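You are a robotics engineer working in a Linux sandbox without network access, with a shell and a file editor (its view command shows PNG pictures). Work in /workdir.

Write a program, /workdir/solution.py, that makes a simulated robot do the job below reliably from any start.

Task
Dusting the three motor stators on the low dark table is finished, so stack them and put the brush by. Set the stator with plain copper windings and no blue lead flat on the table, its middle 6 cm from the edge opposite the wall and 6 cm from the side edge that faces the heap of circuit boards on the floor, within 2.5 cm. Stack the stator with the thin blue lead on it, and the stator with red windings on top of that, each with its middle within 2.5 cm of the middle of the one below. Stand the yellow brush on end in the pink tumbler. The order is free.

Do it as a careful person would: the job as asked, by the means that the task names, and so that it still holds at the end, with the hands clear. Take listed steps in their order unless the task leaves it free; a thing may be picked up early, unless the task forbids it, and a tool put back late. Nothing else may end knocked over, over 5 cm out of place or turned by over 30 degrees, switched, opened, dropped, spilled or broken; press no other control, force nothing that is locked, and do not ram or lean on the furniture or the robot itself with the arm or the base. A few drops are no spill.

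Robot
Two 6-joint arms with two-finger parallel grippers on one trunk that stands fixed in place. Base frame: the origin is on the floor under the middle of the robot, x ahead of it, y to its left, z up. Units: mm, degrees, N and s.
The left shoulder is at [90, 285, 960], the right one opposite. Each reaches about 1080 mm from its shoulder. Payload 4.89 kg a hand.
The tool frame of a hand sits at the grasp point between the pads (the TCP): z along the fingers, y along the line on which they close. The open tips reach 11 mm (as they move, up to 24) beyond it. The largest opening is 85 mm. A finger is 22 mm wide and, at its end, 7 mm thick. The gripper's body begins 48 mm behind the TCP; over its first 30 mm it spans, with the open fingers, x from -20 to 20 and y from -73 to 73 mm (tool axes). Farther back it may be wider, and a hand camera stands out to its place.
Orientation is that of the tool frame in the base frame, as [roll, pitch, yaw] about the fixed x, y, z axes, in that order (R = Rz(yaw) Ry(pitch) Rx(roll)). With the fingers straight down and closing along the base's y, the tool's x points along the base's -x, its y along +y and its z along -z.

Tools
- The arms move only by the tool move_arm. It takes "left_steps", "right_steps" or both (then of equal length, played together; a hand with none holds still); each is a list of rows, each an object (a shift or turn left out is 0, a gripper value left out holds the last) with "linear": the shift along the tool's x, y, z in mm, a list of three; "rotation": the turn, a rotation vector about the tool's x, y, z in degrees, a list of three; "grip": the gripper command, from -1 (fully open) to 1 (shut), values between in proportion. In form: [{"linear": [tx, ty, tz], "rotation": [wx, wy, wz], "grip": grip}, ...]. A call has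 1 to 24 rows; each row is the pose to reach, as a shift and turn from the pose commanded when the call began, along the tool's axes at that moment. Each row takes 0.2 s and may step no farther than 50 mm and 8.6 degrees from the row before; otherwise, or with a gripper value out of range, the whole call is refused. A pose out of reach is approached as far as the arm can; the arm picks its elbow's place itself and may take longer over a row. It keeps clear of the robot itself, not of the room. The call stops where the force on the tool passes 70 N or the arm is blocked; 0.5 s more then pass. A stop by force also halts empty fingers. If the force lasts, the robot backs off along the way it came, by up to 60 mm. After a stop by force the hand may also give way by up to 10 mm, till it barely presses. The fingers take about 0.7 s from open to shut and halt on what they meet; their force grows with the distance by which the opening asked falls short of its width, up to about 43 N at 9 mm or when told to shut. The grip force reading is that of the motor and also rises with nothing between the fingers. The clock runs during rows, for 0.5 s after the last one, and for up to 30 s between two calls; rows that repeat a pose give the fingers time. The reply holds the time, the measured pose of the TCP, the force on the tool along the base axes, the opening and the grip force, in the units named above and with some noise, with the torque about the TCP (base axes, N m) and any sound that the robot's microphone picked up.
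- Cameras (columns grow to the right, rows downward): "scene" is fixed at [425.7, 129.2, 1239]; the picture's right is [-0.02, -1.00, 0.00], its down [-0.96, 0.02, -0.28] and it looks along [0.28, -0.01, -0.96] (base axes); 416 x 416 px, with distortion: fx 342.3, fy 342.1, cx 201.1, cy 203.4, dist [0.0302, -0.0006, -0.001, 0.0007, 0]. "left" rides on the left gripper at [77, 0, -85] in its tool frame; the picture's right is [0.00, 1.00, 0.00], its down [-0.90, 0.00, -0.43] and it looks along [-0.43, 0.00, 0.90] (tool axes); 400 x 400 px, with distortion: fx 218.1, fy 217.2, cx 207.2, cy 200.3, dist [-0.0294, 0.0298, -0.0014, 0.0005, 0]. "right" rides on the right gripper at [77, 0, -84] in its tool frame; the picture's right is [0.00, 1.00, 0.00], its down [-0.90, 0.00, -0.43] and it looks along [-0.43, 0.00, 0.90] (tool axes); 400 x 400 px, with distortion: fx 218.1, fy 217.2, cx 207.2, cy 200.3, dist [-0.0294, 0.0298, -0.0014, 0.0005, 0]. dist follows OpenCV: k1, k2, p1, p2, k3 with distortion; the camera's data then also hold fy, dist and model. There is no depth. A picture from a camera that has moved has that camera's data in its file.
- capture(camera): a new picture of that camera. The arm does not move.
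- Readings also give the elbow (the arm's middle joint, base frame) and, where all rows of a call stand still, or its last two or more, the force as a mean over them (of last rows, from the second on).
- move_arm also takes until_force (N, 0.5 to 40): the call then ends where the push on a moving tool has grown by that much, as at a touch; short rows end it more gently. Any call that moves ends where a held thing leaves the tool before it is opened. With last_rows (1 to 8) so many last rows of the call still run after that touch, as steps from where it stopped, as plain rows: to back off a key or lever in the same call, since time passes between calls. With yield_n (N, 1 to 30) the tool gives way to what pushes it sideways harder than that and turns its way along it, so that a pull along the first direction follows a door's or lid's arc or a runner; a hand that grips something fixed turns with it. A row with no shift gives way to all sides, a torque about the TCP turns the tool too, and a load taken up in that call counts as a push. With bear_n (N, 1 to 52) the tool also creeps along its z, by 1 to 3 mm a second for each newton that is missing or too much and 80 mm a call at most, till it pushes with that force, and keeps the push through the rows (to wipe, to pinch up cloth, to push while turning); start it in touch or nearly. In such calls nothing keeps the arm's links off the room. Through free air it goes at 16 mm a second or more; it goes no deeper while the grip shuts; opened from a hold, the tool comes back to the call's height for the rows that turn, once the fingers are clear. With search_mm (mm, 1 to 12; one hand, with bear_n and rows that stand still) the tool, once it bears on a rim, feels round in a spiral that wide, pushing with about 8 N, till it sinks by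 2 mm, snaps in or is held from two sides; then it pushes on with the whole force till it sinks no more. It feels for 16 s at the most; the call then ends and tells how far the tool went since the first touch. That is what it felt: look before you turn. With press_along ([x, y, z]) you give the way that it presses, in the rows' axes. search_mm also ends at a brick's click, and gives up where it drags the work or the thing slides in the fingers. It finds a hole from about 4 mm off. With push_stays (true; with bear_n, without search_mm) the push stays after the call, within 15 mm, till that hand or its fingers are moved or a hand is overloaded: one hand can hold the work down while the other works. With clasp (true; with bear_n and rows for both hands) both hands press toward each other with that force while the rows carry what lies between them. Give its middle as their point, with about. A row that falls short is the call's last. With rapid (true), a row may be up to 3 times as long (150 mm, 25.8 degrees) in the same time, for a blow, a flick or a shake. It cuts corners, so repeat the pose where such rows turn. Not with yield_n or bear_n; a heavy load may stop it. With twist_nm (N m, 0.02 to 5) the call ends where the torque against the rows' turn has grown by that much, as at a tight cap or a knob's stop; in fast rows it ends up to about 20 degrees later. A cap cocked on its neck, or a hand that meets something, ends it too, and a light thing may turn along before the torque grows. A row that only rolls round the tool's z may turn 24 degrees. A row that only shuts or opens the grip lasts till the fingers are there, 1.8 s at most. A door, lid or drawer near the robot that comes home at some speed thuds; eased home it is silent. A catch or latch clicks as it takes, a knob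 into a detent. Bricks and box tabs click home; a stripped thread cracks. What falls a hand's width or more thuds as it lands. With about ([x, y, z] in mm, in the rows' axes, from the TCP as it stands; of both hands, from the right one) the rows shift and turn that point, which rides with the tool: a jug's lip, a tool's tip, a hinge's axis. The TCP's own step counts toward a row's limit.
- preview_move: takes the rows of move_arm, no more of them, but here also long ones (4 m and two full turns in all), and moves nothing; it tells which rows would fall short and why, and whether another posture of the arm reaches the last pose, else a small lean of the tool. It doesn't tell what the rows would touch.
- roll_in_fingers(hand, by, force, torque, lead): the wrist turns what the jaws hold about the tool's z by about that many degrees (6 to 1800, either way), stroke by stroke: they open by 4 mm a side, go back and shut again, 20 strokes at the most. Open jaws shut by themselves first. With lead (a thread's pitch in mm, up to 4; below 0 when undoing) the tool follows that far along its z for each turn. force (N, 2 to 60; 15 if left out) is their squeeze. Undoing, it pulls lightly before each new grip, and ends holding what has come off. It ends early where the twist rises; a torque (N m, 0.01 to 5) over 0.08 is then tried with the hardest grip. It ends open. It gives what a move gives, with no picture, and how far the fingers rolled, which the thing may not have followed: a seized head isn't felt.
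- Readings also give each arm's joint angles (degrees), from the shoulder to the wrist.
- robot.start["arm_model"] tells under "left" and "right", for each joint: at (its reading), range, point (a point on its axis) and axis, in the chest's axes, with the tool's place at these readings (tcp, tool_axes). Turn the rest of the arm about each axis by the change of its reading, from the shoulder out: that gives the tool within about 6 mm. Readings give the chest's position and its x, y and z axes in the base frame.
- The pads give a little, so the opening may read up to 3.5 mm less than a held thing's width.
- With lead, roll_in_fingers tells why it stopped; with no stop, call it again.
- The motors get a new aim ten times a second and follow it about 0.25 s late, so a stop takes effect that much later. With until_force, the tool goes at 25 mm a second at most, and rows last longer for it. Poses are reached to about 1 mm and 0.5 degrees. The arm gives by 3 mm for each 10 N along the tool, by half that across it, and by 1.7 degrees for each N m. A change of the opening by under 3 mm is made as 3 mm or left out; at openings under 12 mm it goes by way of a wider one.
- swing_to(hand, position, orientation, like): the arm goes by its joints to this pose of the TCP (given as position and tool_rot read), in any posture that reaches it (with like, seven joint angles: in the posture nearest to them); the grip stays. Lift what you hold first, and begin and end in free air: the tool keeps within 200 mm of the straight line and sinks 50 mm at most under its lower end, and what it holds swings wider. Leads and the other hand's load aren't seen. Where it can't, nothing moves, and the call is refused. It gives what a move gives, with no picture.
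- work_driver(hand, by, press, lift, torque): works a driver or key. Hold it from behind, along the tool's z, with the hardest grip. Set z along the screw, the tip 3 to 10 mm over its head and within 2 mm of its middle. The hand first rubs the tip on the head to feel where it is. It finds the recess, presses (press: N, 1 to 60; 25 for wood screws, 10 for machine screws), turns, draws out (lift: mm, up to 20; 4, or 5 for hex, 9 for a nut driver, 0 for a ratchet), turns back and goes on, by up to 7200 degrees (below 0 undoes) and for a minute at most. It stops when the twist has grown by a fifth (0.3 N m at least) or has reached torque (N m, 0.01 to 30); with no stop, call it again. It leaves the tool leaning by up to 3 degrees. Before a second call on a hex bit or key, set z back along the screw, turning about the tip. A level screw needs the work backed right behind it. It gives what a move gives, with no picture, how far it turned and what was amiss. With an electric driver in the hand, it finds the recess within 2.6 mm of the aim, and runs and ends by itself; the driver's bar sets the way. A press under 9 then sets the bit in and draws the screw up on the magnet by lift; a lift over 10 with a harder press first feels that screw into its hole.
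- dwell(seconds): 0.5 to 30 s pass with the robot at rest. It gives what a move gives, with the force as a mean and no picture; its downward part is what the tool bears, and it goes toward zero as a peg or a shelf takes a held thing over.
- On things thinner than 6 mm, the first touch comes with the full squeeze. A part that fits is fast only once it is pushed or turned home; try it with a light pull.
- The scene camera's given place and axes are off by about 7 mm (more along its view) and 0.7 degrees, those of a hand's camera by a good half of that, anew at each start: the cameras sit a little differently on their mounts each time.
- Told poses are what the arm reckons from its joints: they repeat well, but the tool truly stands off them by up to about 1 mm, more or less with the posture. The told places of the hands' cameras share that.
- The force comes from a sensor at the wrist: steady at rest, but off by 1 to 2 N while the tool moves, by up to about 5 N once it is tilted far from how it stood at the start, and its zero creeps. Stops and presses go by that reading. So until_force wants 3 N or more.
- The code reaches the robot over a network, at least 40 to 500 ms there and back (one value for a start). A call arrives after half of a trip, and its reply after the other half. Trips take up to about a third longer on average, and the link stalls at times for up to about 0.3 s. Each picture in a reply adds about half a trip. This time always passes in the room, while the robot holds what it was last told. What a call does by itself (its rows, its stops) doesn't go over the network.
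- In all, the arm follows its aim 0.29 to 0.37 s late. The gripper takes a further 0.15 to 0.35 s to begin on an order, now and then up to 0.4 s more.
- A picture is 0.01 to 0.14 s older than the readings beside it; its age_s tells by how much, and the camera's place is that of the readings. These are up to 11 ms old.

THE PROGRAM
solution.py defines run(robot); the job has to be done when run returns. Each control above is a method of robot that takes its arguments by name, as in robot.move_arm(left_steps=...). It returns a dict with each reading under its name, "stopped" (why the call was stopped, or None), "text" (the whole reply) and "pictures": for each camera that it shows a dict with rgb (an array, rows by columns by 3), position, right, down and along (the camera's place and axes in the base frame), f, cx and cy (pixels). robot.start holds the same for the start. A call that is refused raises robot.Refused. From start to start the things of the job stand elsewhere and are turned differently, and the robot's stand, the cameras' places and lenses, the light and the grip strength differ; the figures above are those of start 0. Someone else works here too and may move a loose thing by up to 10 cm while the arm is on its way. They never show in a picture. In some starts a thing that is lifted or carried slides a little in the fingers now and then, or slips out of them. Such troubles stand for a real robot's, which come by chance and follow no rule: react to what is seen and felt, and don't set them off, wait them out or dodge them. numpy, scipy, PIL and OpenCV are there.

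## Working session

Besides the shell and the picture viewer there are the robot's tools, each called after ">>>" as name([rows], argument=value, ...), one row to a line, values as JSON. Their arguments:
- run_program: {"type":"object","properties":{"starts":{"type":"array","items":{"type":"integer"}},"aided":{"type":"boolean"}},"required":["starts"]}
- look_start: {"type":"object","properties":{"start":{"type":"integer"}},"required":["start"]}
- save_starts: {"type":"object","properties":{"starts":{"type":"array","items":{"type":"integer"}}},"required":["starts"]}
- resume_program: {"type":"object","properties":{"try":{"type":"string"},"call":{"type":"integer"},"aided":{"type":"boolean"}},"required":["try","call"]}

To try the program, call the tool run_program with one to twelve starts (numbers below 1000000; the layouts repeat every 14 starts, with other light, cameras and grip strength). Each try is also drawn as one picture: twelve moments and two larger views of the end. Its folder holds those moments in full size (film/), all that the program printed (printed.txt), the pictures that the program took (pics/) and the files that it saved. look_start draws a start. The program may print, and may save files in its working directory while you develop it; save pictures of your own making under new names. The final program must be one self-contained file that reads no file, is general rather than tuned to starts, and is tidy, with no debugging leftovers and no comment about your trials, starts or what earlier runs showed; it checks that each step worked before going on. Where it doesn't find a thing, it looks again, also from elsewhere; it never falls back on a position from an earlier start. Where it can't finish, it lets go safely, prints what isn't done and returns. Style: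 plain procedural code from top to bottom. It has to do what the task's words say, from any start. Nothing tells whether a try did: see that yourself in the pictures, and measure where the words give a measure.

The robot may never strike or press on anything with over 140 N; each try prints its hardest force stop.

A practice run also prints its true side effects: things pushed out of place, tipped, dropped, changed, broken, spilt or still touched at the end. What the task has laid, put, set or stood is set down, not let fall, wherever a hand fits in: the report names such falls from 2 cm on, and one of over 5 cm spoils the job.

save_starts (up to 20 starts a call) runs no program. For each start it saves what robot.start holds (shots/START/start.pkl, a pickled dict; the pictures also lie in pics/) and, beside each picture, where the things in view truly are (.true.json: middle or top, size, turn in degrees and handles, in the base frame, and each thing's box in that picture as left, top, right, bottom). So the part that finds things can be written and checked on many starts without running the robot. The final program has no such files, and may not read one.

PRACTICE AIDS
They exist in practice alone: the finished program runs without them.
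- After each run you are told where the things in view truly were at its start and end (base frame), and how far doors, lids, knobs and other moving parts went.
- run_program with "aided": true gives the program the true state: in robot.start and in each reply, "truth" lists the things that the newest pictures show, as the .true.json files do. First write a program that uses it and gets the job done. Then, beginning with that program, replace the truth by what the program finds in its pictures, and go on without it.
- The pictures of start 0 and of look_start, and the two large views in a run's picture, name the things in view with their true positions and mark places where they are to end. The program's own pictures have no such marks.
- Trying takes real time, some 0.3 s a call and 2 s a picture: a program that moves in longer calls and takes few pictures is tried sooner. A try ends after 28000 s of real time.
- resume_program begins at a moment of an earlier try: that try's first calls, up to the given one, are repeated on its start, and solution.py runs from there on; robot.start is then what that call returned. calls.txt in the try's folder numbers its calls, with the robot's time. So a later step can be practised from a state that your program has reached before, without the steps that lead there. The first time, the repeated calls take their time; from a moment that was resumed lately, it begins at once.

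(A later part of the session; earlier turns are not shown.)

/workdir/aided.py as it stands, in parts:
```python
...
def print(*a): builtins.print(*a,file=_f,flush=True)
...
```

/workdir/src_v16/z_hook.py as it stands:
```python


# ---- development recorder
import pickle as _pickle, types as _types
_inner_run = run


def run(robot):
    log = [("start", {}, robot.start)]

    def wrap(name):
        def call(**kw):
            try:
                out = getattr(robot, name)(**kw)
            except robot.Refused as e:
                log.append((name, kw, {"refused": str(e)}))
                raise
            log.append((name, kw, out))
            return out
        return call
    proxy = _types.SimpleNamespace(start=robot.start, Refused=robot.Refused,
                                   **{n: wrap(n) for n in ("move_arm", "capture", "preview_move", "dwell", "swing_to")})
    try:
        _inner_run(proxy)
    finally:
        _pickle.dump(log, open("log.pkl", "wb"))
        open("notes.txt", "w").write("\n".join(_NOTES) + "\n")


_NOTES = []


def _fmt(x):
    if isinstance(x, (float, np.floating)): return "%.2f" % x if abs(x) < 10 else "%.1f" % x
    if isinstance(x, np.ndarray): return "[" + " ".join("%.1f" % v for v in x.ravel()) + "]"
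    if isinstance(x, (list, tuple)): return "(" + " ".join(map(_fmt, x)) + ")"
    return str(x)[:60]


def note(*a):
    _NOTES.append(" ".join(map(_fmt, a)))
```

>>> run_program(starts=[300,301,302,303,304,305,306,307,308,309,310,311])

```text
start 300: the program ran to its end; ended at 361 s after 181 calls; force stops 0; side effects: none; picture: runs/035_start300/film.png
truly, at the start (base frame, mm): copper stator middle [621.0, -24.0, 326.0], turned -171.0 degrees; low table middle [732.0, 140.0, 150.0], turned -90.0 degrees; stator with a blue lead middle [737.0, 1.0, 324.0], turned -98.0 degrees; red stator middle [725.0, 221.0, 319.0], turned -128.0 degrees; yellow brush middle [544.0, 133.0, 305.0], turned 12.0 degrees; pink tumbler middle [889.0, -20.0, 349.0], turned 69.0 degrees; brown screwdriver middle [716.0, 161.0, 313.0], turned -32.0 degrees; white capacitor middle [608.0, 182.0, 303.0], turned -82.0 degrees; small dark blue capacitor middle [625.0, 173.0, 303.0], turned -15.0 degrees; pale blue box capacitor middle [633.0, 181.0, 302.0], turned -38.0 degrees; small black capacitor middle [627.0, 165.0, 303.0], turned 7.0 degrees; small dark blue capacitor middle [648.0, 177.0, 305.0], turned -20.0 degrees; plastic lever middle [668.0, 288.0, 303.0], turned 7.0 degrees; ceramic resistor middle [657.0, 168.0, 302.0], turned 2.0 degrees; adapter cord middle [928.0, -66.0, 391.0]; beige plastic scrap middle [678.0, 156.0, 304.0], turned -70.0 degrees
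truly, at the end (base frame, mm): copper stator middle [595.0, 0.0, 326.0], turned -171.0 degrees; low table middle [732.0, 140.0, 150.0], turned -90.0 degrees; stator with a blue lead middle [585.0, -11.0, 373.0], turned -128.0 degrees; red stator middle [595.0, 0.0, 413.0], turned -128.0 degrees; yellow brush middle [903.0, -33.0, 383.0], turned 131.0 degrees; pink tumbler middle [889.0, -20.0, 349.0], turned 69.0 degrees; plastic lever middle [668.0, 288.0, 303.0], turned 7.0 degrees; small red screwdriver middle [724.0, 308.0, 306.0], turned 8.0 degrees

start 301: the program ran to its end; ended at 338 s after 179 calls; force stops 0; side effects: none; picture: runs/035_start301/film.png
truly, at the start (base frame, mm): copper stator middle [570.0, 29.0, 326.0], turned -171.0 degrees; low table middle [682.0, 140.0, 150.0], turned -90.0 degrees; stator with a blue lead middle [687.0, 1.0, 324.0], turned -98.0 degrees; red stator middle [675.0, 221.0, 319.0], turned -128.0 degrees; yellow brush middle [494.0, 133.0, 305.0], turned 12.0 degrees; pink tumbler middle [776.0, -26.0, 349.0], turned -163.0 degrees; adapter cord middle [878.0, -66.0, 391.0]; small red screwdriver middle [674.0, 308.0, 306.0], turned 8.0 degrees; plastic lever middle [618.0, 288.0, 303.0], turned 7.0 degrees; yellow screwdriver middle [738.0, 228.0, 309.0], turned -45.0 degrees; brown screwdriver middle [666.0, 161.0, 313.0], turned -32.0 degrees; small black capacitor middle [555.0, 197.0, 303.0], turned -80.0 degrees; remote control middle [764.0, 240.0, 311.0], turned -49.0 degrees; white plastic scrap middle [512.0, 41.0, 301.0], turned -80.0 degrees; small dark blue capacitor middle [598.0, 177.0, 305.0], turned -20.0 degrees; pale blue box capacitor middle [583.0, 181.0, 302.0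], turned -38.0 degrees
truly, at the end (base frame, mm): copper stator middle [542.0, 0.0, 326.0], turned -171.0 degrees; low table middle [682.0, 140.0, 150.0], turned -90.0 degrees; stator with a blue lead middle [531.0, -9.0, 373.0], turned -128.0 degrees; red stator middle [540.0, 2.0, 413.0], turned -128.0 degrees; yellow brush middle [795.0, -30.0, 382.0], turned 158.0 degrees; pink tumbler middle [776.0, -26.0, 349.0], turned -163.0 degrees; plastic lever middle [618.0, 288.0, 303.0], turned 7.0 degrees; small red screwdriver middle [674.0, 308.0, 306.0], turned 8.0 degrees; yellow screwdriver middle [738.0, 228.0, 309.0], turned -45.0 degrees; brown screwdriver middle [666.0, 161.0, 313.0], turned -32.0 degrees

start 302: the program ran to its end; ended at 386 s after 204 calls; force stops 0; side effects: none; picture: runs/035_start302/film.png
truly, at the start (base frame, mm): copper stator middle [643.0, 25.0, 326.0], turned -106.0 degrees; low table middle [731.0, 190.0, 150.0], turned -90.0 degrees; stator with a blue lead middle [737.0, 51.0, 324.0], turned -98.0 degrees; red stator middle [725.0, 271.0, 319.0], turned -128.0 degrees; yellow brush middle [544.0, 183.0, 305.0], turned 12.0 degrees; pink tumbler middle [870.0, 30.0, 349.0], turned -90.0 degrees; small red screwdriver middle [724.0, 358.0, 306.0], turned 8.0 degrees; plastic lever middle [668.0, 339.0, 303.0], turned 7.0 degrees; yellow screwdriver middle [788.0, 278.0, 309.0], turned -45.0 degrees; brown screwdriver middle [716.0, 211.0, 313.0], turned -32.0 degrees; remote control middle [814.0, 290.0, 311.0], turned -49.0 degrees; small dark blue capacitor middle [648.0, 227.0, 305.0], turned -20.0 degrees; pale blue box capacitor middle [633.0, 231.0, 302.0], turned -38.0 degrees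; white capacitor middle [608.0, 232.0, 303.0], turned -82.0 degrees; small dark blue capacitor middle [625.0, 223.0, 303.0], turned -15.0 degrees; ceramic resistor middle [657.0, 218.0, 302.0], turned 2.0 degrees
truly, at the end (base frame, mm): copper stator middle [593.0, 51.0, 326.0], turned -110.0 degrees; low table middle [732.0, 191.0, 150.0], turned -90.0 degrees; stator with a blue lead middle [585.0, 40.0, 373.0], turned -129.0 degrees; red stator middle [597.0, 49.0, 413.0], turned -128.0 degrees; yellow brush middle [884.0, 18.0, 382.0], turned 155.0 degrees; pink tumbler middle [870.0, 30.0, 349.0], turned -90.0 degrees; plastic lever middle [668.0, 339.0, 303.0], turned 7.0 degrees; small red screwdriver middle [724.0, 358.0, 306.0], turned 8.0 degrees; brown screwdriver middle [716.0, 211.0, 313.0], turned -32.0 degrees; white capacitor middle [608.0, 232.0, 303.0], turned -82.0 degrees; pale blue box capacitor middle [633.0, 231.0, 302.0], turned -38.0 degrees; yellow screwdriver middle [788.0, 278.0, 309.0], turned -45.0 degrees

start 303: the program ran to its end; ended at 336 s after 177 calls; force stops 0; side effects: none; picture: runs/035_start303/film.png
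truly, at the start (base frame, mm): copper stator middle [538.0, 19.0, 326.0], turned -78.0 degrees; low table middle [682.0, 190.0, 150.0], turned -90.0 degrees; stator with a blue lead middle [687.0, 51.0, 324.0], turned -98.0 degrees; red stator middle [675.0, 271.0, 319.0], turned -128.0 degrees; yellow brush middle [494.0, 183.0, 305.0], turned 12.0 degrees; pink tumbler middle [820.0, 30.0, 349.0], turned -90.0 degrees; small red screwdriver middle [674.0, 358.0, 306.0], turned 8.0 degrees; plastic lever middle [618.0, 338.0, 303.0], turned 7.0 degrees; yellow screwdriver middle [738.0, 278.0, 309.0], turned -45.0 degrees; brown screwdriver middle [666.0, 211.0, 313.0], turned -32.0 degrees; remote control middle [764.0, 290.0, 311.0], turned -49.0 degrees; small black capacitor middle [555.0, 247.0, 303.0], turned -80.0 degrees; pale blue box capacitor middle [583.0, 231.0, 302.0], turned -38.0 degrees; white capacitor middle [558.0, 232.0, 303.0], turned -82.0 degrees; small dark blue capacitor middle [575.0, 223.0, 303.0], turned -15.0 degrees; ceramic resistor middle [607.0, 218.0, 302.0], turned 2.0 degrees
truly, at the end (base frame, mm): copper stator middle [543.0, 50.0, 326.0], turned -78.0 degrees; low table middle [682.0, 190.0, 150.0], turned -90.0 degrees; stator with a blue lead middle [534.0, 36.0, 373.0], turned -128.0 degrees; red stator middle [547.0, 46.0, 413.0], turned -128.0 degrees; yellow brush middle [838.0, 25.0, 382.0], turned 163.0 degrees; pink tumbler middle [820.0, 30.0, 349.0], turned -90.0 degrees; plastic lever middle [618.0, 338.0, 303.0], turned 7.0 degrees; small red screwdriver middle [674.0, 358.0, 306.0], turned 8.0 degrees; brown screwdriver middle [666.0, 211.0, 313.0], turned -32.0 degrees; yellow screwdriver middle [738.0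, 278.0, 309.0], turned -45.0 degrees; white capacitor middle [558.0, 232.0, 303.0], turned -82.0 degrees; pale blue box capacitor middle [583.0, 231.0, 302.0], turned -38.0 degrees; ceramic resistor middle [607.0, 218.0, 302.0], turned 2.0 degrees

start 304: the program ran to its end; ended at 313 s after 180 calls; force stops 0; side effects: none; picture: runs/035_start304/film.png
truly, at the start (base frame, mm): copper stator middle [634.0, 4.0, 326.0], turned 5.0 degrees; low table middle [732.0, 140.0, 150.0], turned -90.0 degrees; stator with a blue lead middle [737.0, 1.0, 324.0], turned -98.0 degrees; red stator middle [725.0, 221.0, 319.0], turned -128.0 degrees; yellow brush middle [544.0, 133.0, 305.0], turned 12.0 degrees; pink tumbler middle [870.0, -20.0, 349.0], turned -90.0 degrees; plastic lever middle [668.0, 288.0, 303.0], turned 7.0 degrees; small red screwdriver middle [724.0, 308.0, 306.0], turned 8.0 degrees; brown screwdriver middle [716.0, 161.0, 313.0], turned -32.0 degrees; yellow screwdriver middle [788.0, 228.0, 309.0], turned -45.0 degrees; white capacitor middle [608.0, 182.0, 303.0], turned -82.0 degrees; pale blue box capacitor middle [633.0, 181.0, 302.0], turned -38.0 degrees; small dark blue capacitor middle [625.0, 173.0, 303.0], turned -15.0 degrees; small black capacitor middle [627.0, 165.0, 303.0], turned 7.0 degrees; ceramic resistor middle [657.0, 168.0, 302.0], turned 2.0 degrees; beige plastic scrap middle [678.0, 156.0, 304.0], turned -70.0 degrees
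truly, at the end (base frame, mm): copper stator middle [591.0, 0.0, 326.0], turned 4.0 degrees; low table middle [732.0, 140.0, 150.0], turned -90.0 degrees; stator with a blue lead middle [585.0, -11.0, 373.0], turned -128.0 degrees; red stator middle [595.0, -1.0, 413.0], turned -129.0 degrees; yellow brush middle [886.0, -30.0, 382.0], turned 147.0 degrees; pink tumbler middle [870.0, -20.0, 349.0], turned -90.0 degrees; plastic lever middle [668.0, 288.0, 303.0], turned 7.0 degrees; small red screwdriver middle [724.0, 308.0, 306.0], turned 8.0 degrees

start 305: the program ran to its end; ended at 409 s after 205 calls; force stops 0; side effects: none; picture: runs/035_start305/film.png
truly, at the start (base frame, mm): copper stator middle [635.0, -10.0, 326.0], turned 140.0 degrees; low table middle [732.0, 140.0, 150.0], turned -90.0 degrees; stator with a blue lead middle [737.0, 1.0, 324.0], turned -98.0 degrees; red stator middle [725.0, 221.0, 319.0], turned -128.0 degrees; yellow brush middle [544.0, 133.0, 305.0], turned 12.0 degrees; pink tumbler middle [852.0, -20.0, 349.0], turned 170.0 degrees; brown screwdriver middle [716.0, 161.0, 313.0], turned -32.0 degrees; white capacitor middle [608.0, 182.0, 303.0], turned -82.0 degrees; pale blue box capacitor middle [633.0, 181.0, 302.0], turned -38.0 degrees; plastic lever middle [668.0, 288.0, 303.0], turned 7.0 degrees; ceramic resistor middle [657.0, 168.0, 302.0], turned 2.0 degrees; beige plastic scrap middle [678.0, 156.0, 304.0], turned -70.0 degrees; small red screwdriver middle [724.0, 308.0, 306.0], turned 8.0 degrees; yellow screwdriver middle [788.0, 228.0, 309.0], turned -45.0 degrees; adapter plug middle [935.0, 50.0, 880.0], turned -90.0 degrees; white plastic scrap middle [562.0, 41.0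, 301.0], turned -80.0 degrees
truly, at the end (base frame, mm): copper stator middle [593.0, -1.0, 326.0], turned 140.0 degrees; low table middle [732.0, 140.0, 150.0], turned -90.0 degrees; stator with a blue lead middle [580.0, -7.0, 373.0], turned -141.0 degrees; red stator middle [591.0, 1.0, 413.0], turned -128.0 degrees; yellow brush middle [870.0, -24.0, 382.0], turned 161.0 degrees; pink tumbler middle [852.0, -20.0, 349.0], turned 170.0 degrees; plastic lever middle [668.0, 288.0, 303.0], turned 7.0 degrees; small red screwdriver middle [724.0, 308.0, 306.0], turned 8.0 degrees

start 306: the program ran to its end; ended at 316 s after 179 calls; force stops 0; side effects: none; picture: runs/035_start306/film.png
truly, at the start (base frame, mm): copper stator middle [589.0, 75.0, 326.0], turned -107.0 degrees; low table middle [681.0, 140.0, 150.0], turned -90.0 degrees; stator with a blue lead middle [687.0, 1.0, 324.0], turned -98.0 degrees; red stator middle [675.0, 221.0, 319.0], turned -128.0 degrees; yellow brush middle [494.0, 133.0, 305.0], turned 12.0 degrees; pink tumbler middle [815.0, -10.0, 349.0], turned -89.0 degrees; plastic lever middle [618.0, 289.0, 303.0], turned 7.0 degrees; small red screwdriver middle [674.0, 308.0, 306.0], turned 8.0 degrees; yellow screwdriver middle [738.0, 228.0, 309.0], turned -45.0 degrees; brown screwdriver middle [666.0, 161.0, 313.0], turned -32.0 degrees; white capacitor middle [558.0, 182.0, 303.0], turned -82.0 degrees; pale blue box capacitor middle [583.0, 181.0, 302.0], turned -38.0 degrees; small dark blue capacitor middle [598.0, 177.0, 305.0], turned -20.0 degrees; small dark blue capacitor middle [575.0, 173.0, 303.0], turned -15.0 degrees; ceramic resistor middle [607.0, 168.0, 302.0], turned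 2.0 degrees; remote control middle [764.0, 240.0, 311.0], turned -49.0 degrees
truly, at the end (base frame, mm): copper stator middle [543.0, 1.0, 326.0], turned -108.0 degrees; low table middle [681.0, 140.0, 150.0], turned -90.0 degrees; stator with a blue lead middle [532.0, -12.0, 372.0], turned -128.0 degrees; red stator middle [541.0, 0.0, 413.0], turned -129.0 degrees; yellow brush middle [833.0, -14.0, 382.0], turned 161.0 degrees; pink tumbler middle [815.0, -10.0, 349.0], turned -89.0 degrees; plastic lever middle [618.0, 289.0, 303.0], turned 7.0 degrees; small red screwdriver middle [674.0, 308.0, 306.0], turned 8.0 degrees; yellow screwdriver middle [738.0, 228.0, 309.0], turned -45.0 degrees; brown screwdriver middle [666.0, 161.0, 313.0], turned -32.0 degrees

start 307: the program ran to its end; ended at 437 s after 206 calls; force stops 0; side effects: none; picture: runs/035_start307/film.png
truly, at the start (base frame, mm): copper stator middle [639.0, 75.0, 326.0], turned -107.0 degrees; low table middle [732.0, 140.0, 150.0], turned -90.0 degrees; stator with a blue lead middle [644.0, -27.0, 324.0], turned -149.0 degrees; red stator middle [725.0, 221.0, 319.0], turned -128.0 degrees; yellow brush middle [544.0, 133.0, 305.0], turned 12.0 degrees; pink tumbler middle [870.0, -20.0, 349.0], turned -90.0 degrees; brown screwdriver middle [716.0, 161.0, 313.0], turned -32.0 degrees; white capacitor middle [608.0, 182.0, 303.0], turned -82.0 degrees; plastic lever middle [668.0, 288.0, 303.0], turned 7.0 degrees; pale blue box capacitor middle [633.0, 181.0, 302.0], turned -38.0 degrees; small dark blue capacitor middle [648.0, 177.0, 305.0], turned -20.0 degrees; small dark blue capacitor middle [625.0, 173.0, 303.0], turned -15.0 degrees;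 ceramic resistor middle [657.0, 168.0, 302.0], turned 2.0 degrees; small red screwdriver middle [724.0, 308.0, 306.0], turned 8.0 degrees; yellow screwdriver middle [788.0, 228.0, 309.0], turned -45.0 degrees; beige plastic scrap middle [678.0, 156.0, 304.0], turned -70.0 degrees
truly, at the end (base frame, mm): copper stator middle [593.0, 2.0, 326.0], turned -108.0 degrees; low table middle [732.0, 140.0, 150.0], turned -90.0 degrees; stator with a blue lead middle [584.0, -11.0, 373.0], turned -137.0 degrees; red stator middle [598.0, -3.0, 413.0], turned -129.0 degrees; yellow brush middle [884.0, -31.0, 381.0], turned 147.0 degrees; pink tumbler middle [869.0, -20.0, 349.0], turned -90.0 degrees; plastic lever middle [668.0, 288.0, 303.0], turned 7.0 degrees; small red screwdriver middle [724.0, 308.0, 306.0], turned 8.0 degrees

start 308: the program ran to its end; ended at 413 s after 210 calls; force stops 0; side effects: none; picture: runs/035_start308/film.png
truly, at the start (base frame, mm): copper stator middle [639.0, 125.0, 326.0], turned -107.0 degrees; low table middle [732.0, 190.0, 150.0], turned -90.0 degrees; stator with a blue lead middle [723.0, 21.0, 324.0], turned -156.0 degrees; red stator middle [725.0, 271.0, 319.0], turned -128.0 degrees; yellow brush middle [544.0, 183.0, 305.0], turned 12.0 degrees; pink tumbler middle [838.0, 34.0, 349.0], turned 87.0 degrees; adapter cord middle [928.0, -16.0, 391.0]; plastic lever middle [668.0, 338.0, 303.0], turned 7.0 degrees; small red screwdriver middle [724.0, 358.0, 306.0], turned 8.0 degrees; brown screwdriver middle [716.0, 211.0, 313.0], turned -32.0 degrees; yellow screwdriver middle [788.0, 278.0, 309.0], turned -45.0 degrees; white plastic scrap middle [562.0, 91.0, 301.0], turned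 -80.0 degrees; small dark blue capacitor middle [648.0, 227.0, 305.0], turned -20.0 degrees; white capacitor middle [608.0, 232.0, 303.0], turned -82.0 degrees; pale blue box capacitor middle [633.0, 231.0, 302.0], turned -38.0 degrees; small dark blue capacitor middle [625.0, 223.0, 303.0], turned -15.0 degrees
truly, at the end (base frame, mm): copper stator middle [595.0, 50.0, 326.0], turned -108.0 degrees; low table middle [732.0, 190.0, 150.0], turned -90.0 degrees; stator with a blue lead middle [585.0, 39.0, 373.0], turned -141.0 degrees; red stator middle [600.0, 46.0, 413.0], turned -126.0 degrees; yellow brush middle [855.0, 27.0, 381.0], turned 158.0 degrees; pink tumbler middle [838.0, 34.0, 349.0], turned 87.0 degrees; plastic lever middle [668.0, 338.0, 303.0], turned 7.0 degrees; small red screwdriver middle [724.0, 358.0, 306.0], turned 8.0 degrees; brown screwdriver middle [716.0, 211.0, 313.0], turned -32.0 degrees; white capacitor middle [608.0, 232.0, 303.0], turned -82.0 degrees; pale blue box capacitor middle [633.0, 231.0, 302.0], turned -38.0 degrees; yellow screwdriver middle [788.0, 278.0, 309.0], turned -45.0 degrees

start 309: the program ran to its end; ended at 332 s after 180 calls; force stops 0; side effects: none; picture: runs/035_start309/film.png
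truly, at the start (base frame, mm): copper stator middle [632.0, 16.0, 326.0], turned 124.0 degrees; low table middle [732.0, 140.0, 150.0], turned -90.0 degrees; stator with a blue lead middle [737.0, 1.0, 324.0], turned -98.0 degrees; red stator middle [725.0, 221.0, 319.0], turned -128.0 degrees; yellow brush middle [544.0, 133.0, 305.0], turned 12.0 degrees; pink tumbler middle [868.0, -30.0, 349.0], turned -10.0 degrees; small red screwdriver middle [724.0, 308.0, 306.0], turned 8.0 degrees; plastic lever middle [668.0, 288.0, 303.0], turned 7.0 degrees; yellow screwdriver middle [788.0, 228.0, 309.0], turned -45.0 degrees; brown screwdriver middle [716.0, 161.0, 313.0], turned -32.0 degrees; remote control middle [814.0, 240.0, 311.0], turned -49.0 degrees; white plastic scrap middle [562.0, 41.0, 301.0], turned -80.0 degrees; small dark blue capacitor middle [648.0, 177.0, 305.0], turned -20.0 degrees; pale blue box capacitor middle [633.0, 181.0, 302.0], turned -38.0 degrees; white capacitor middle [608.0, 182.0, 303.0], turned -82.0 degrees; small dark blue capacitor middle [625.0, 173.0, 303.0], turned -15.0 degrees
truly, at the end (base frame, mm): copper stator middle [590.0, -3.0, 326.0], turned 124.0 degrees; low table middle [732.0, 140.0, 150.0], turned -90.0 degrees; stator with a blue lead middle [581.0, -11.0, 373.0], turned -128.0 degrees; red stator middle [589.0, 1.0, 413.0], turned -128.0 degrees; yellow brush middle [884.0, -37.0, 382.0], turned 146.0 degrees; pink tumbler middle [868.0, -30.0, 349.0], turned -10.0 degrees; plastic lever middle [668.0, 288.0, 303.0], turned 7.0 degrees; small red screwdriver middle [724.0, 308.0, 306.0], turned 8.0 degrees

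start 310: the program ran to its end; ended at 326 s after 179 calls; force stops 0; side effects: none; picture: runs/035_start310/film.png
truly, at the start (base frame, mm): copper stator middle [645.0, -7.0, 326.0], turned -56.0 degrees; low table middle [732.0, 140.0, 150.0], turned -90.0 degrees; stator with a blue lead middle [737.0, 1.0, 324.0], turned -98.0 degrees; red stator middle [725.0, 221.0, 319.0], turned -128.0 degrees; yellow brush middle [544.0, 133.0, 305.0], turned 12.0 degrees; pink tumbler middle [870.0, -20.0, 349.0], turned -90.0 degrees; brown screwdriver middle [716.0, 161.0, 313.0], turned -32.0 degrees; plastic lever middle [668.0, 288.0, 303.0], turned 7.0 degrees; white capacitor middle [608.0, 182.0, 303.0], turned -82.0 degrees; pale blue box capacitor middle [633.0, 181.0, 302.0], turned -38.0 degrees; small dark blue capacitor middle [625.0, 173.0, 303.0], turned -15.0 degrees; small red screwdriver middle [724.0, 308.0, 306.0], turned 8.0 degrees; ceramic resistor middle [657.0, 168.0, 302.0], turned 2.0 degrees; yellow screwdriver middle [788.0, 228.0, 309.0], turned -45.0 degrees; beige plastic scrap middle [678.0, 156.0, 304.0], turned -70.0 degrees; remote control middle [814.0, 240.0, 311.0], turned -49.0 degrees
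truly, at the end (base frame, mm): copper stator middle [592.0, 0.0, 326.0], turned -56.0 degrees; low table middle [732.0, 140.0, 150.0], turned -90.0 degrees; stator with a blue lead middle [582.0, -14.0, 373.0], turned -128.0 degrees; red stator middle [592.0, -4.0, 413.0], turned -128.0 degrees; yellow brush middle [884.0, -32.0, 382.0], turned 146.0 degrees; pink tumbler middle [870.0, -20.0, 349.0], turned -90.0 degrees; plastic lever middle [668.0, 288.0, 303.0], turned 7.0 degrees; small red screwdriver middle [724.0, 308.0, 306.0], turned 8.0 degrees

start 311: the program ran to its end; ended at 420 s after 242 calls; force stops 0; side effects: none; picture: runs/035_start311/film.png
truly, at the start (base frame, mm): copper stator middle [619.0, -69.0, 326.0], turned 93.0 degrees; low table middle [731.0, 90.0, 150.0], turned -90.0 degrees; stator with a blue lead middle [760.0, -66.0, 324.0], turned -2.0 degrees; red stator middle [725.0, 171.0, 319.0], turned -128.0 degrees; yellow brush middle [544.0, 83.0, 305.0], turned 12.0 degrees; pink tumbler middle [870.0, -70.0, 349.0], turned -90.0 degrees; brown screwdriver middle [716.0, 111.0, 313.0], turned -32.0 degrees; white capacitor middle [608.0, 132.0, 303.0], turned -82.0 degrees; pale blue box capacitor middle [633.0, 131.0, 302.0], turned -38.0 degrees; small dark blue capacitor middle [625.0, 123.0, 303.0], turned -15.0 degrees; plastic lever middle [668.0, 239.0, 303.0], turned 7.0 degrees; ceramic resistor middle [657.0, 118.0, 302.0], turned 2.0 degrees; beige plastic scrap middle [678.0, 106.0, 304.0], turned -70.0 degrees; small red screwdriver middle [724.0, 258.0, 306.0], turned 8.0 degrees; yellow screwdriver middle [788.0, 178.0, 309.0], turned -45.0 degrees; remote control middle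 [814.0, 190.0, 311.0], turned -49.0 degrees
truly, at the end (base frame, mm): copper stator middle [593.0, -54.0, 326.0], turned 92.0 degrees; low table middle [731.0, 91.0, 150.0], turned -90.0 degrees; stator with a blue lead middle [602.0, -43.0, 373.0], turned 46.0 degrees; red stator middle [589.0, -53.0, 413.0], turned -128.0 degrees; yellow brush middle [888.0, -65.0, 382.0], turned -167.0 degrees; pink tumbler middle [870.0, -70.0, 349.0], turned -90.0 degrees
```

```bash
cd /workdir && python3 - <<'E'
import numpy as np
R={300:((732,140),(595,0),(585,-11),(595,0),(903,-33),(889,-20)),301:((682,140),(542,0),(531,-9),(540,2),(795,-30),(776,-26)),302:((732,191),(593,51),(585,40),(597,49),(884,18),(870,30)),303:((682,190),(543,50),(534,36),(547,46),(838,25),(820,30)),304:((732,140),(591,0),(585,-11),(595,-1),(886,-30),(870,-20)),305:((732,140),(593,-1),(580,-7),(591,1),(870,-24),(852,-20)),306:((681,140),(543,1),(532,-12),(541,0),(833,-14),(815,-10)),307:((732,140),(593,2),(584,-11),(598,-3),(884,-31),(869,-20)),308:((732,190),(595,50),(585,39),(600,46),(855,27),(838,34)),309:((732,140),(590,-3),(581,-11),(589,1),(884,-37),(868,-30)),310:((732,140),(592,0),(582,-14),(592,-4),(884,-32),(870,-20)),311:((731,91),(593,-54),(602,-43),(589,-53),(888,-65),(870,-70))}
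for k,v in R.items():
    t,c,b,r,br,tu=np.array(v,float); n=np.linalg.norm
    print(k,'copper-goal %.0f blue-copper %.0f red-blue %.0f brush-tumbler %.0f'%(n(c-t+140),n(b-c),n(r-b),n(br-tu)))
E
cat runs/035_*/printed.txt; ls runs/035_start311; head -3 runs/035_start311/calls.txt; cat summ.py | head -30; grep -c . runs/035_start311/calls.txt; grep -v 'move_arm$\|capture$' runs/035_start311/calls.txt | head -20
```

```text
300 copper-goal 3 blue-copper 15 red-blue 15 brush-tumbler 19
301 copper-goal 0 blue-copper 14 red-blue 14 brush-tumbler 19
302 copper-goal 1 blue-copper 14 red-blue 15 brush-tumbler 18
303 copper-goal 1 blue-copper 17 red-blue 16 brush-tumbler 19
304 copper-goal 1 blue-copper 13 red-blue 14 brush-tumbler 19
305 copper-goal 1 blue-copper 14 red-blue 14 brush-tumbler 18
306 copper-goal 2 blue-copper 17 red-blue 15 brush-tumbler 18
307 copper-goal 2 blue-copper 16 red-blue 16 brush-tumbler 19
308 copper-goal 3 blue-copper 15 red-blue 17 brush-tumbler 18
309 copper-goal 4 blue-copper 12 red-blue 14 brush-tumbler 17
310 copper-goal 0 blue-copper 17 red-blue 14 brush-tumbler 18
311 copper-goal 5 blue-copper 14 red-blue 16 brush-tumbler 19
calls.txt
film
film.png
pics
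printed.txt
solution.py
1 2.6 s move_arm
2 7.3 s move_arm
3 7.4 s capture
import sys,re,glob,pickle,numpy as np
num=lambda s:[float(v) for v in re.findall(r'-?\d+\.?\d*',s)]
M={}
def rec(k,v): M.setdefault(k,[]).append(v)
for d in sorted(glob.glob(sys.argv[1]),key=lambda s:int(s.split('start')[1])):
    ev=[]
    for l in open(d+'/notes.txt'):
        w=l.split()[0] if l.strip() else ''; v=num(l)
        if w=='scene':
            rec('rim',v[3]); rec('stand' if v[4]>0.5 else 'notstand',v[4])
            if v[4]<0.5 and 'None' not in l[:70]: rec('lying',v[10])
            for k,s in re.findall(r'\((red|blue|copper) ([^)]*)\)',l):
                s=num(s); rec(k+' radius',s[3]); rec(k+' score',s[4]); rec(k+' redness',s[5]); rec(k+' blueness',s[6])
        elif w in('hover','around','below'):
            if 'None' in l: ev.append(w+' None')
            else: rec(w,np.hypot(v[0],v[1]))
        elif w=='inspect': rec('inspect score',v[3]); rec('inspect margin',v[-1]); rec('inspect z '+l.split()[1],v[2])
        elif w=='slide':
            rec('slide fit',v[-1])
            if np.hypot(v[3],v[5])>6: ev.append('slide %.0f,%.0f'%(v[3],v[5]))
        elif w=='held': rec('held cost',v[3]); ev.append('held %.0f/%.0f'%(v[0],v[2]))
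        elif w=='look': rec('look off',np.hypot(v[0],v[1])); rec('look score',v[3])
        elif w=='hidden': rec('handle',v[0]); rec('head',v[1])
        elif l.startswith('brush hover'): rec('bh shift',max(map(abs,v[:3]))); rec('bh score',v[3])
        elif w=='plan':
            rec('plan cost',v[0])
        elif w=='down':
            if 'None' in l: ev.append('down None')
            else: rec('down dz',v[5]-v[2])
    log=pickle.load(open(d+'/log.pkl','rb'))
242
28 62.2 s preview_move
74 145.5 s preview_move
114 211.5 s preview_move
139 253.4 s preview_move
174 308.9 s preview_move
212 369.9 s preview_move
```

View /workdir/runs/035_start311/film.png

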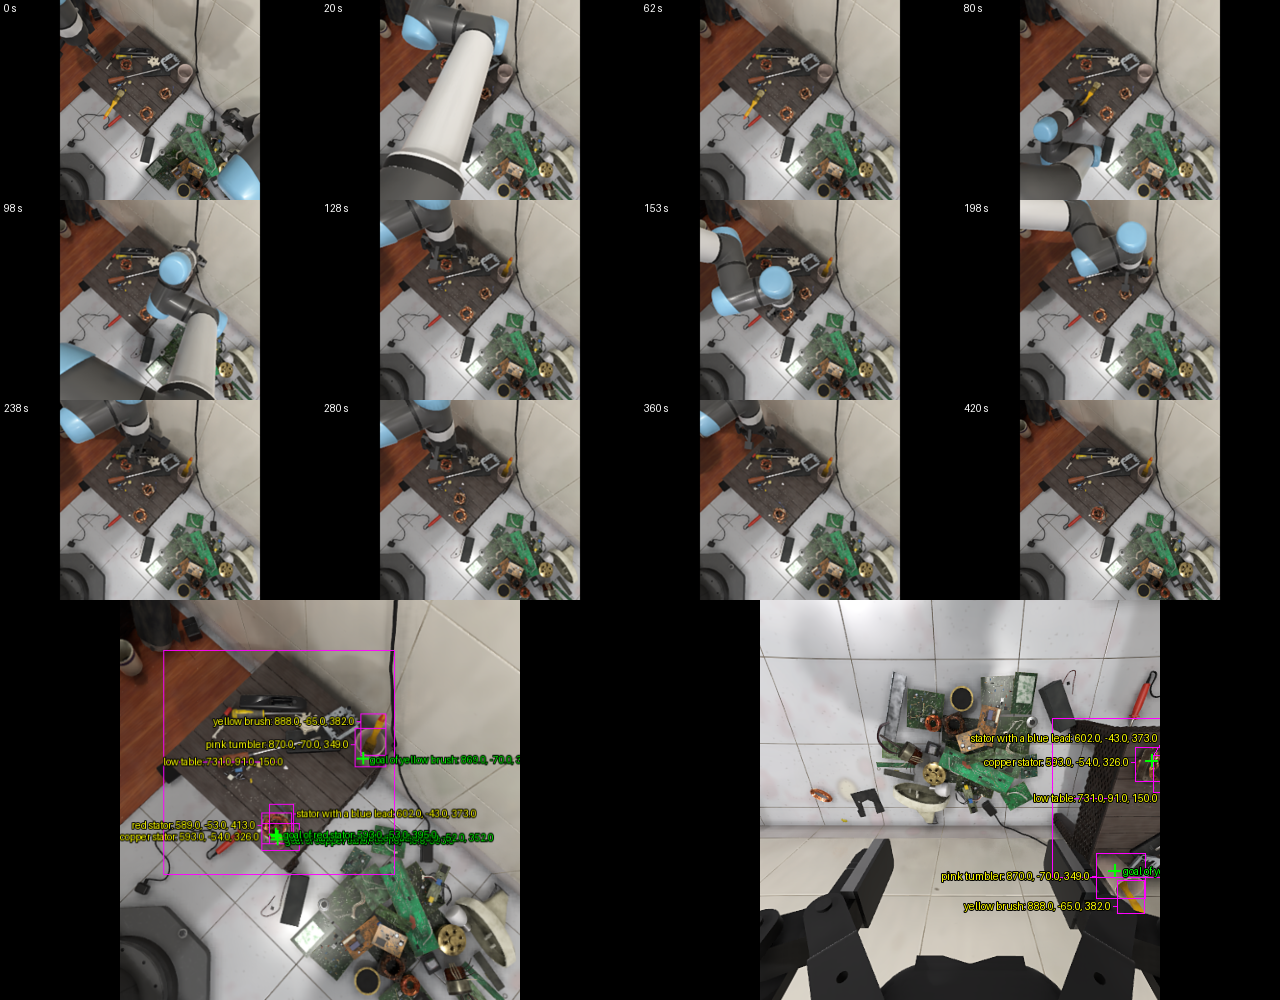

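```bash
cd /workdir && cp src/hook_plain.txt src/z_hook.py && sh build.sh && python3 -c "import solution"; sed -n 30,60p summ.py; du -sh runs; df -h /workdir | tail -1
```

```text
    log=pickle.load(open(d+'/log.pkl','rb'))
    ev+=['%d:%s'%(i,r['stopped'].split('): ')[-1][:28]) for i,(n,k,r) in enumerate(log) if r.get('stopped') and 'as much as' not in r['stopped']]
    print(d[5:],len(log),'; '.join(ev),open(d+'/printed.txt').read().strip())
print('; '.join('%s %.2f..%.2f'%(k,min(v),max(v)) for k,v in sorted(M.items())))
6.4G	runs
/dev/vda        252G  9.6G   72G  12% /
```

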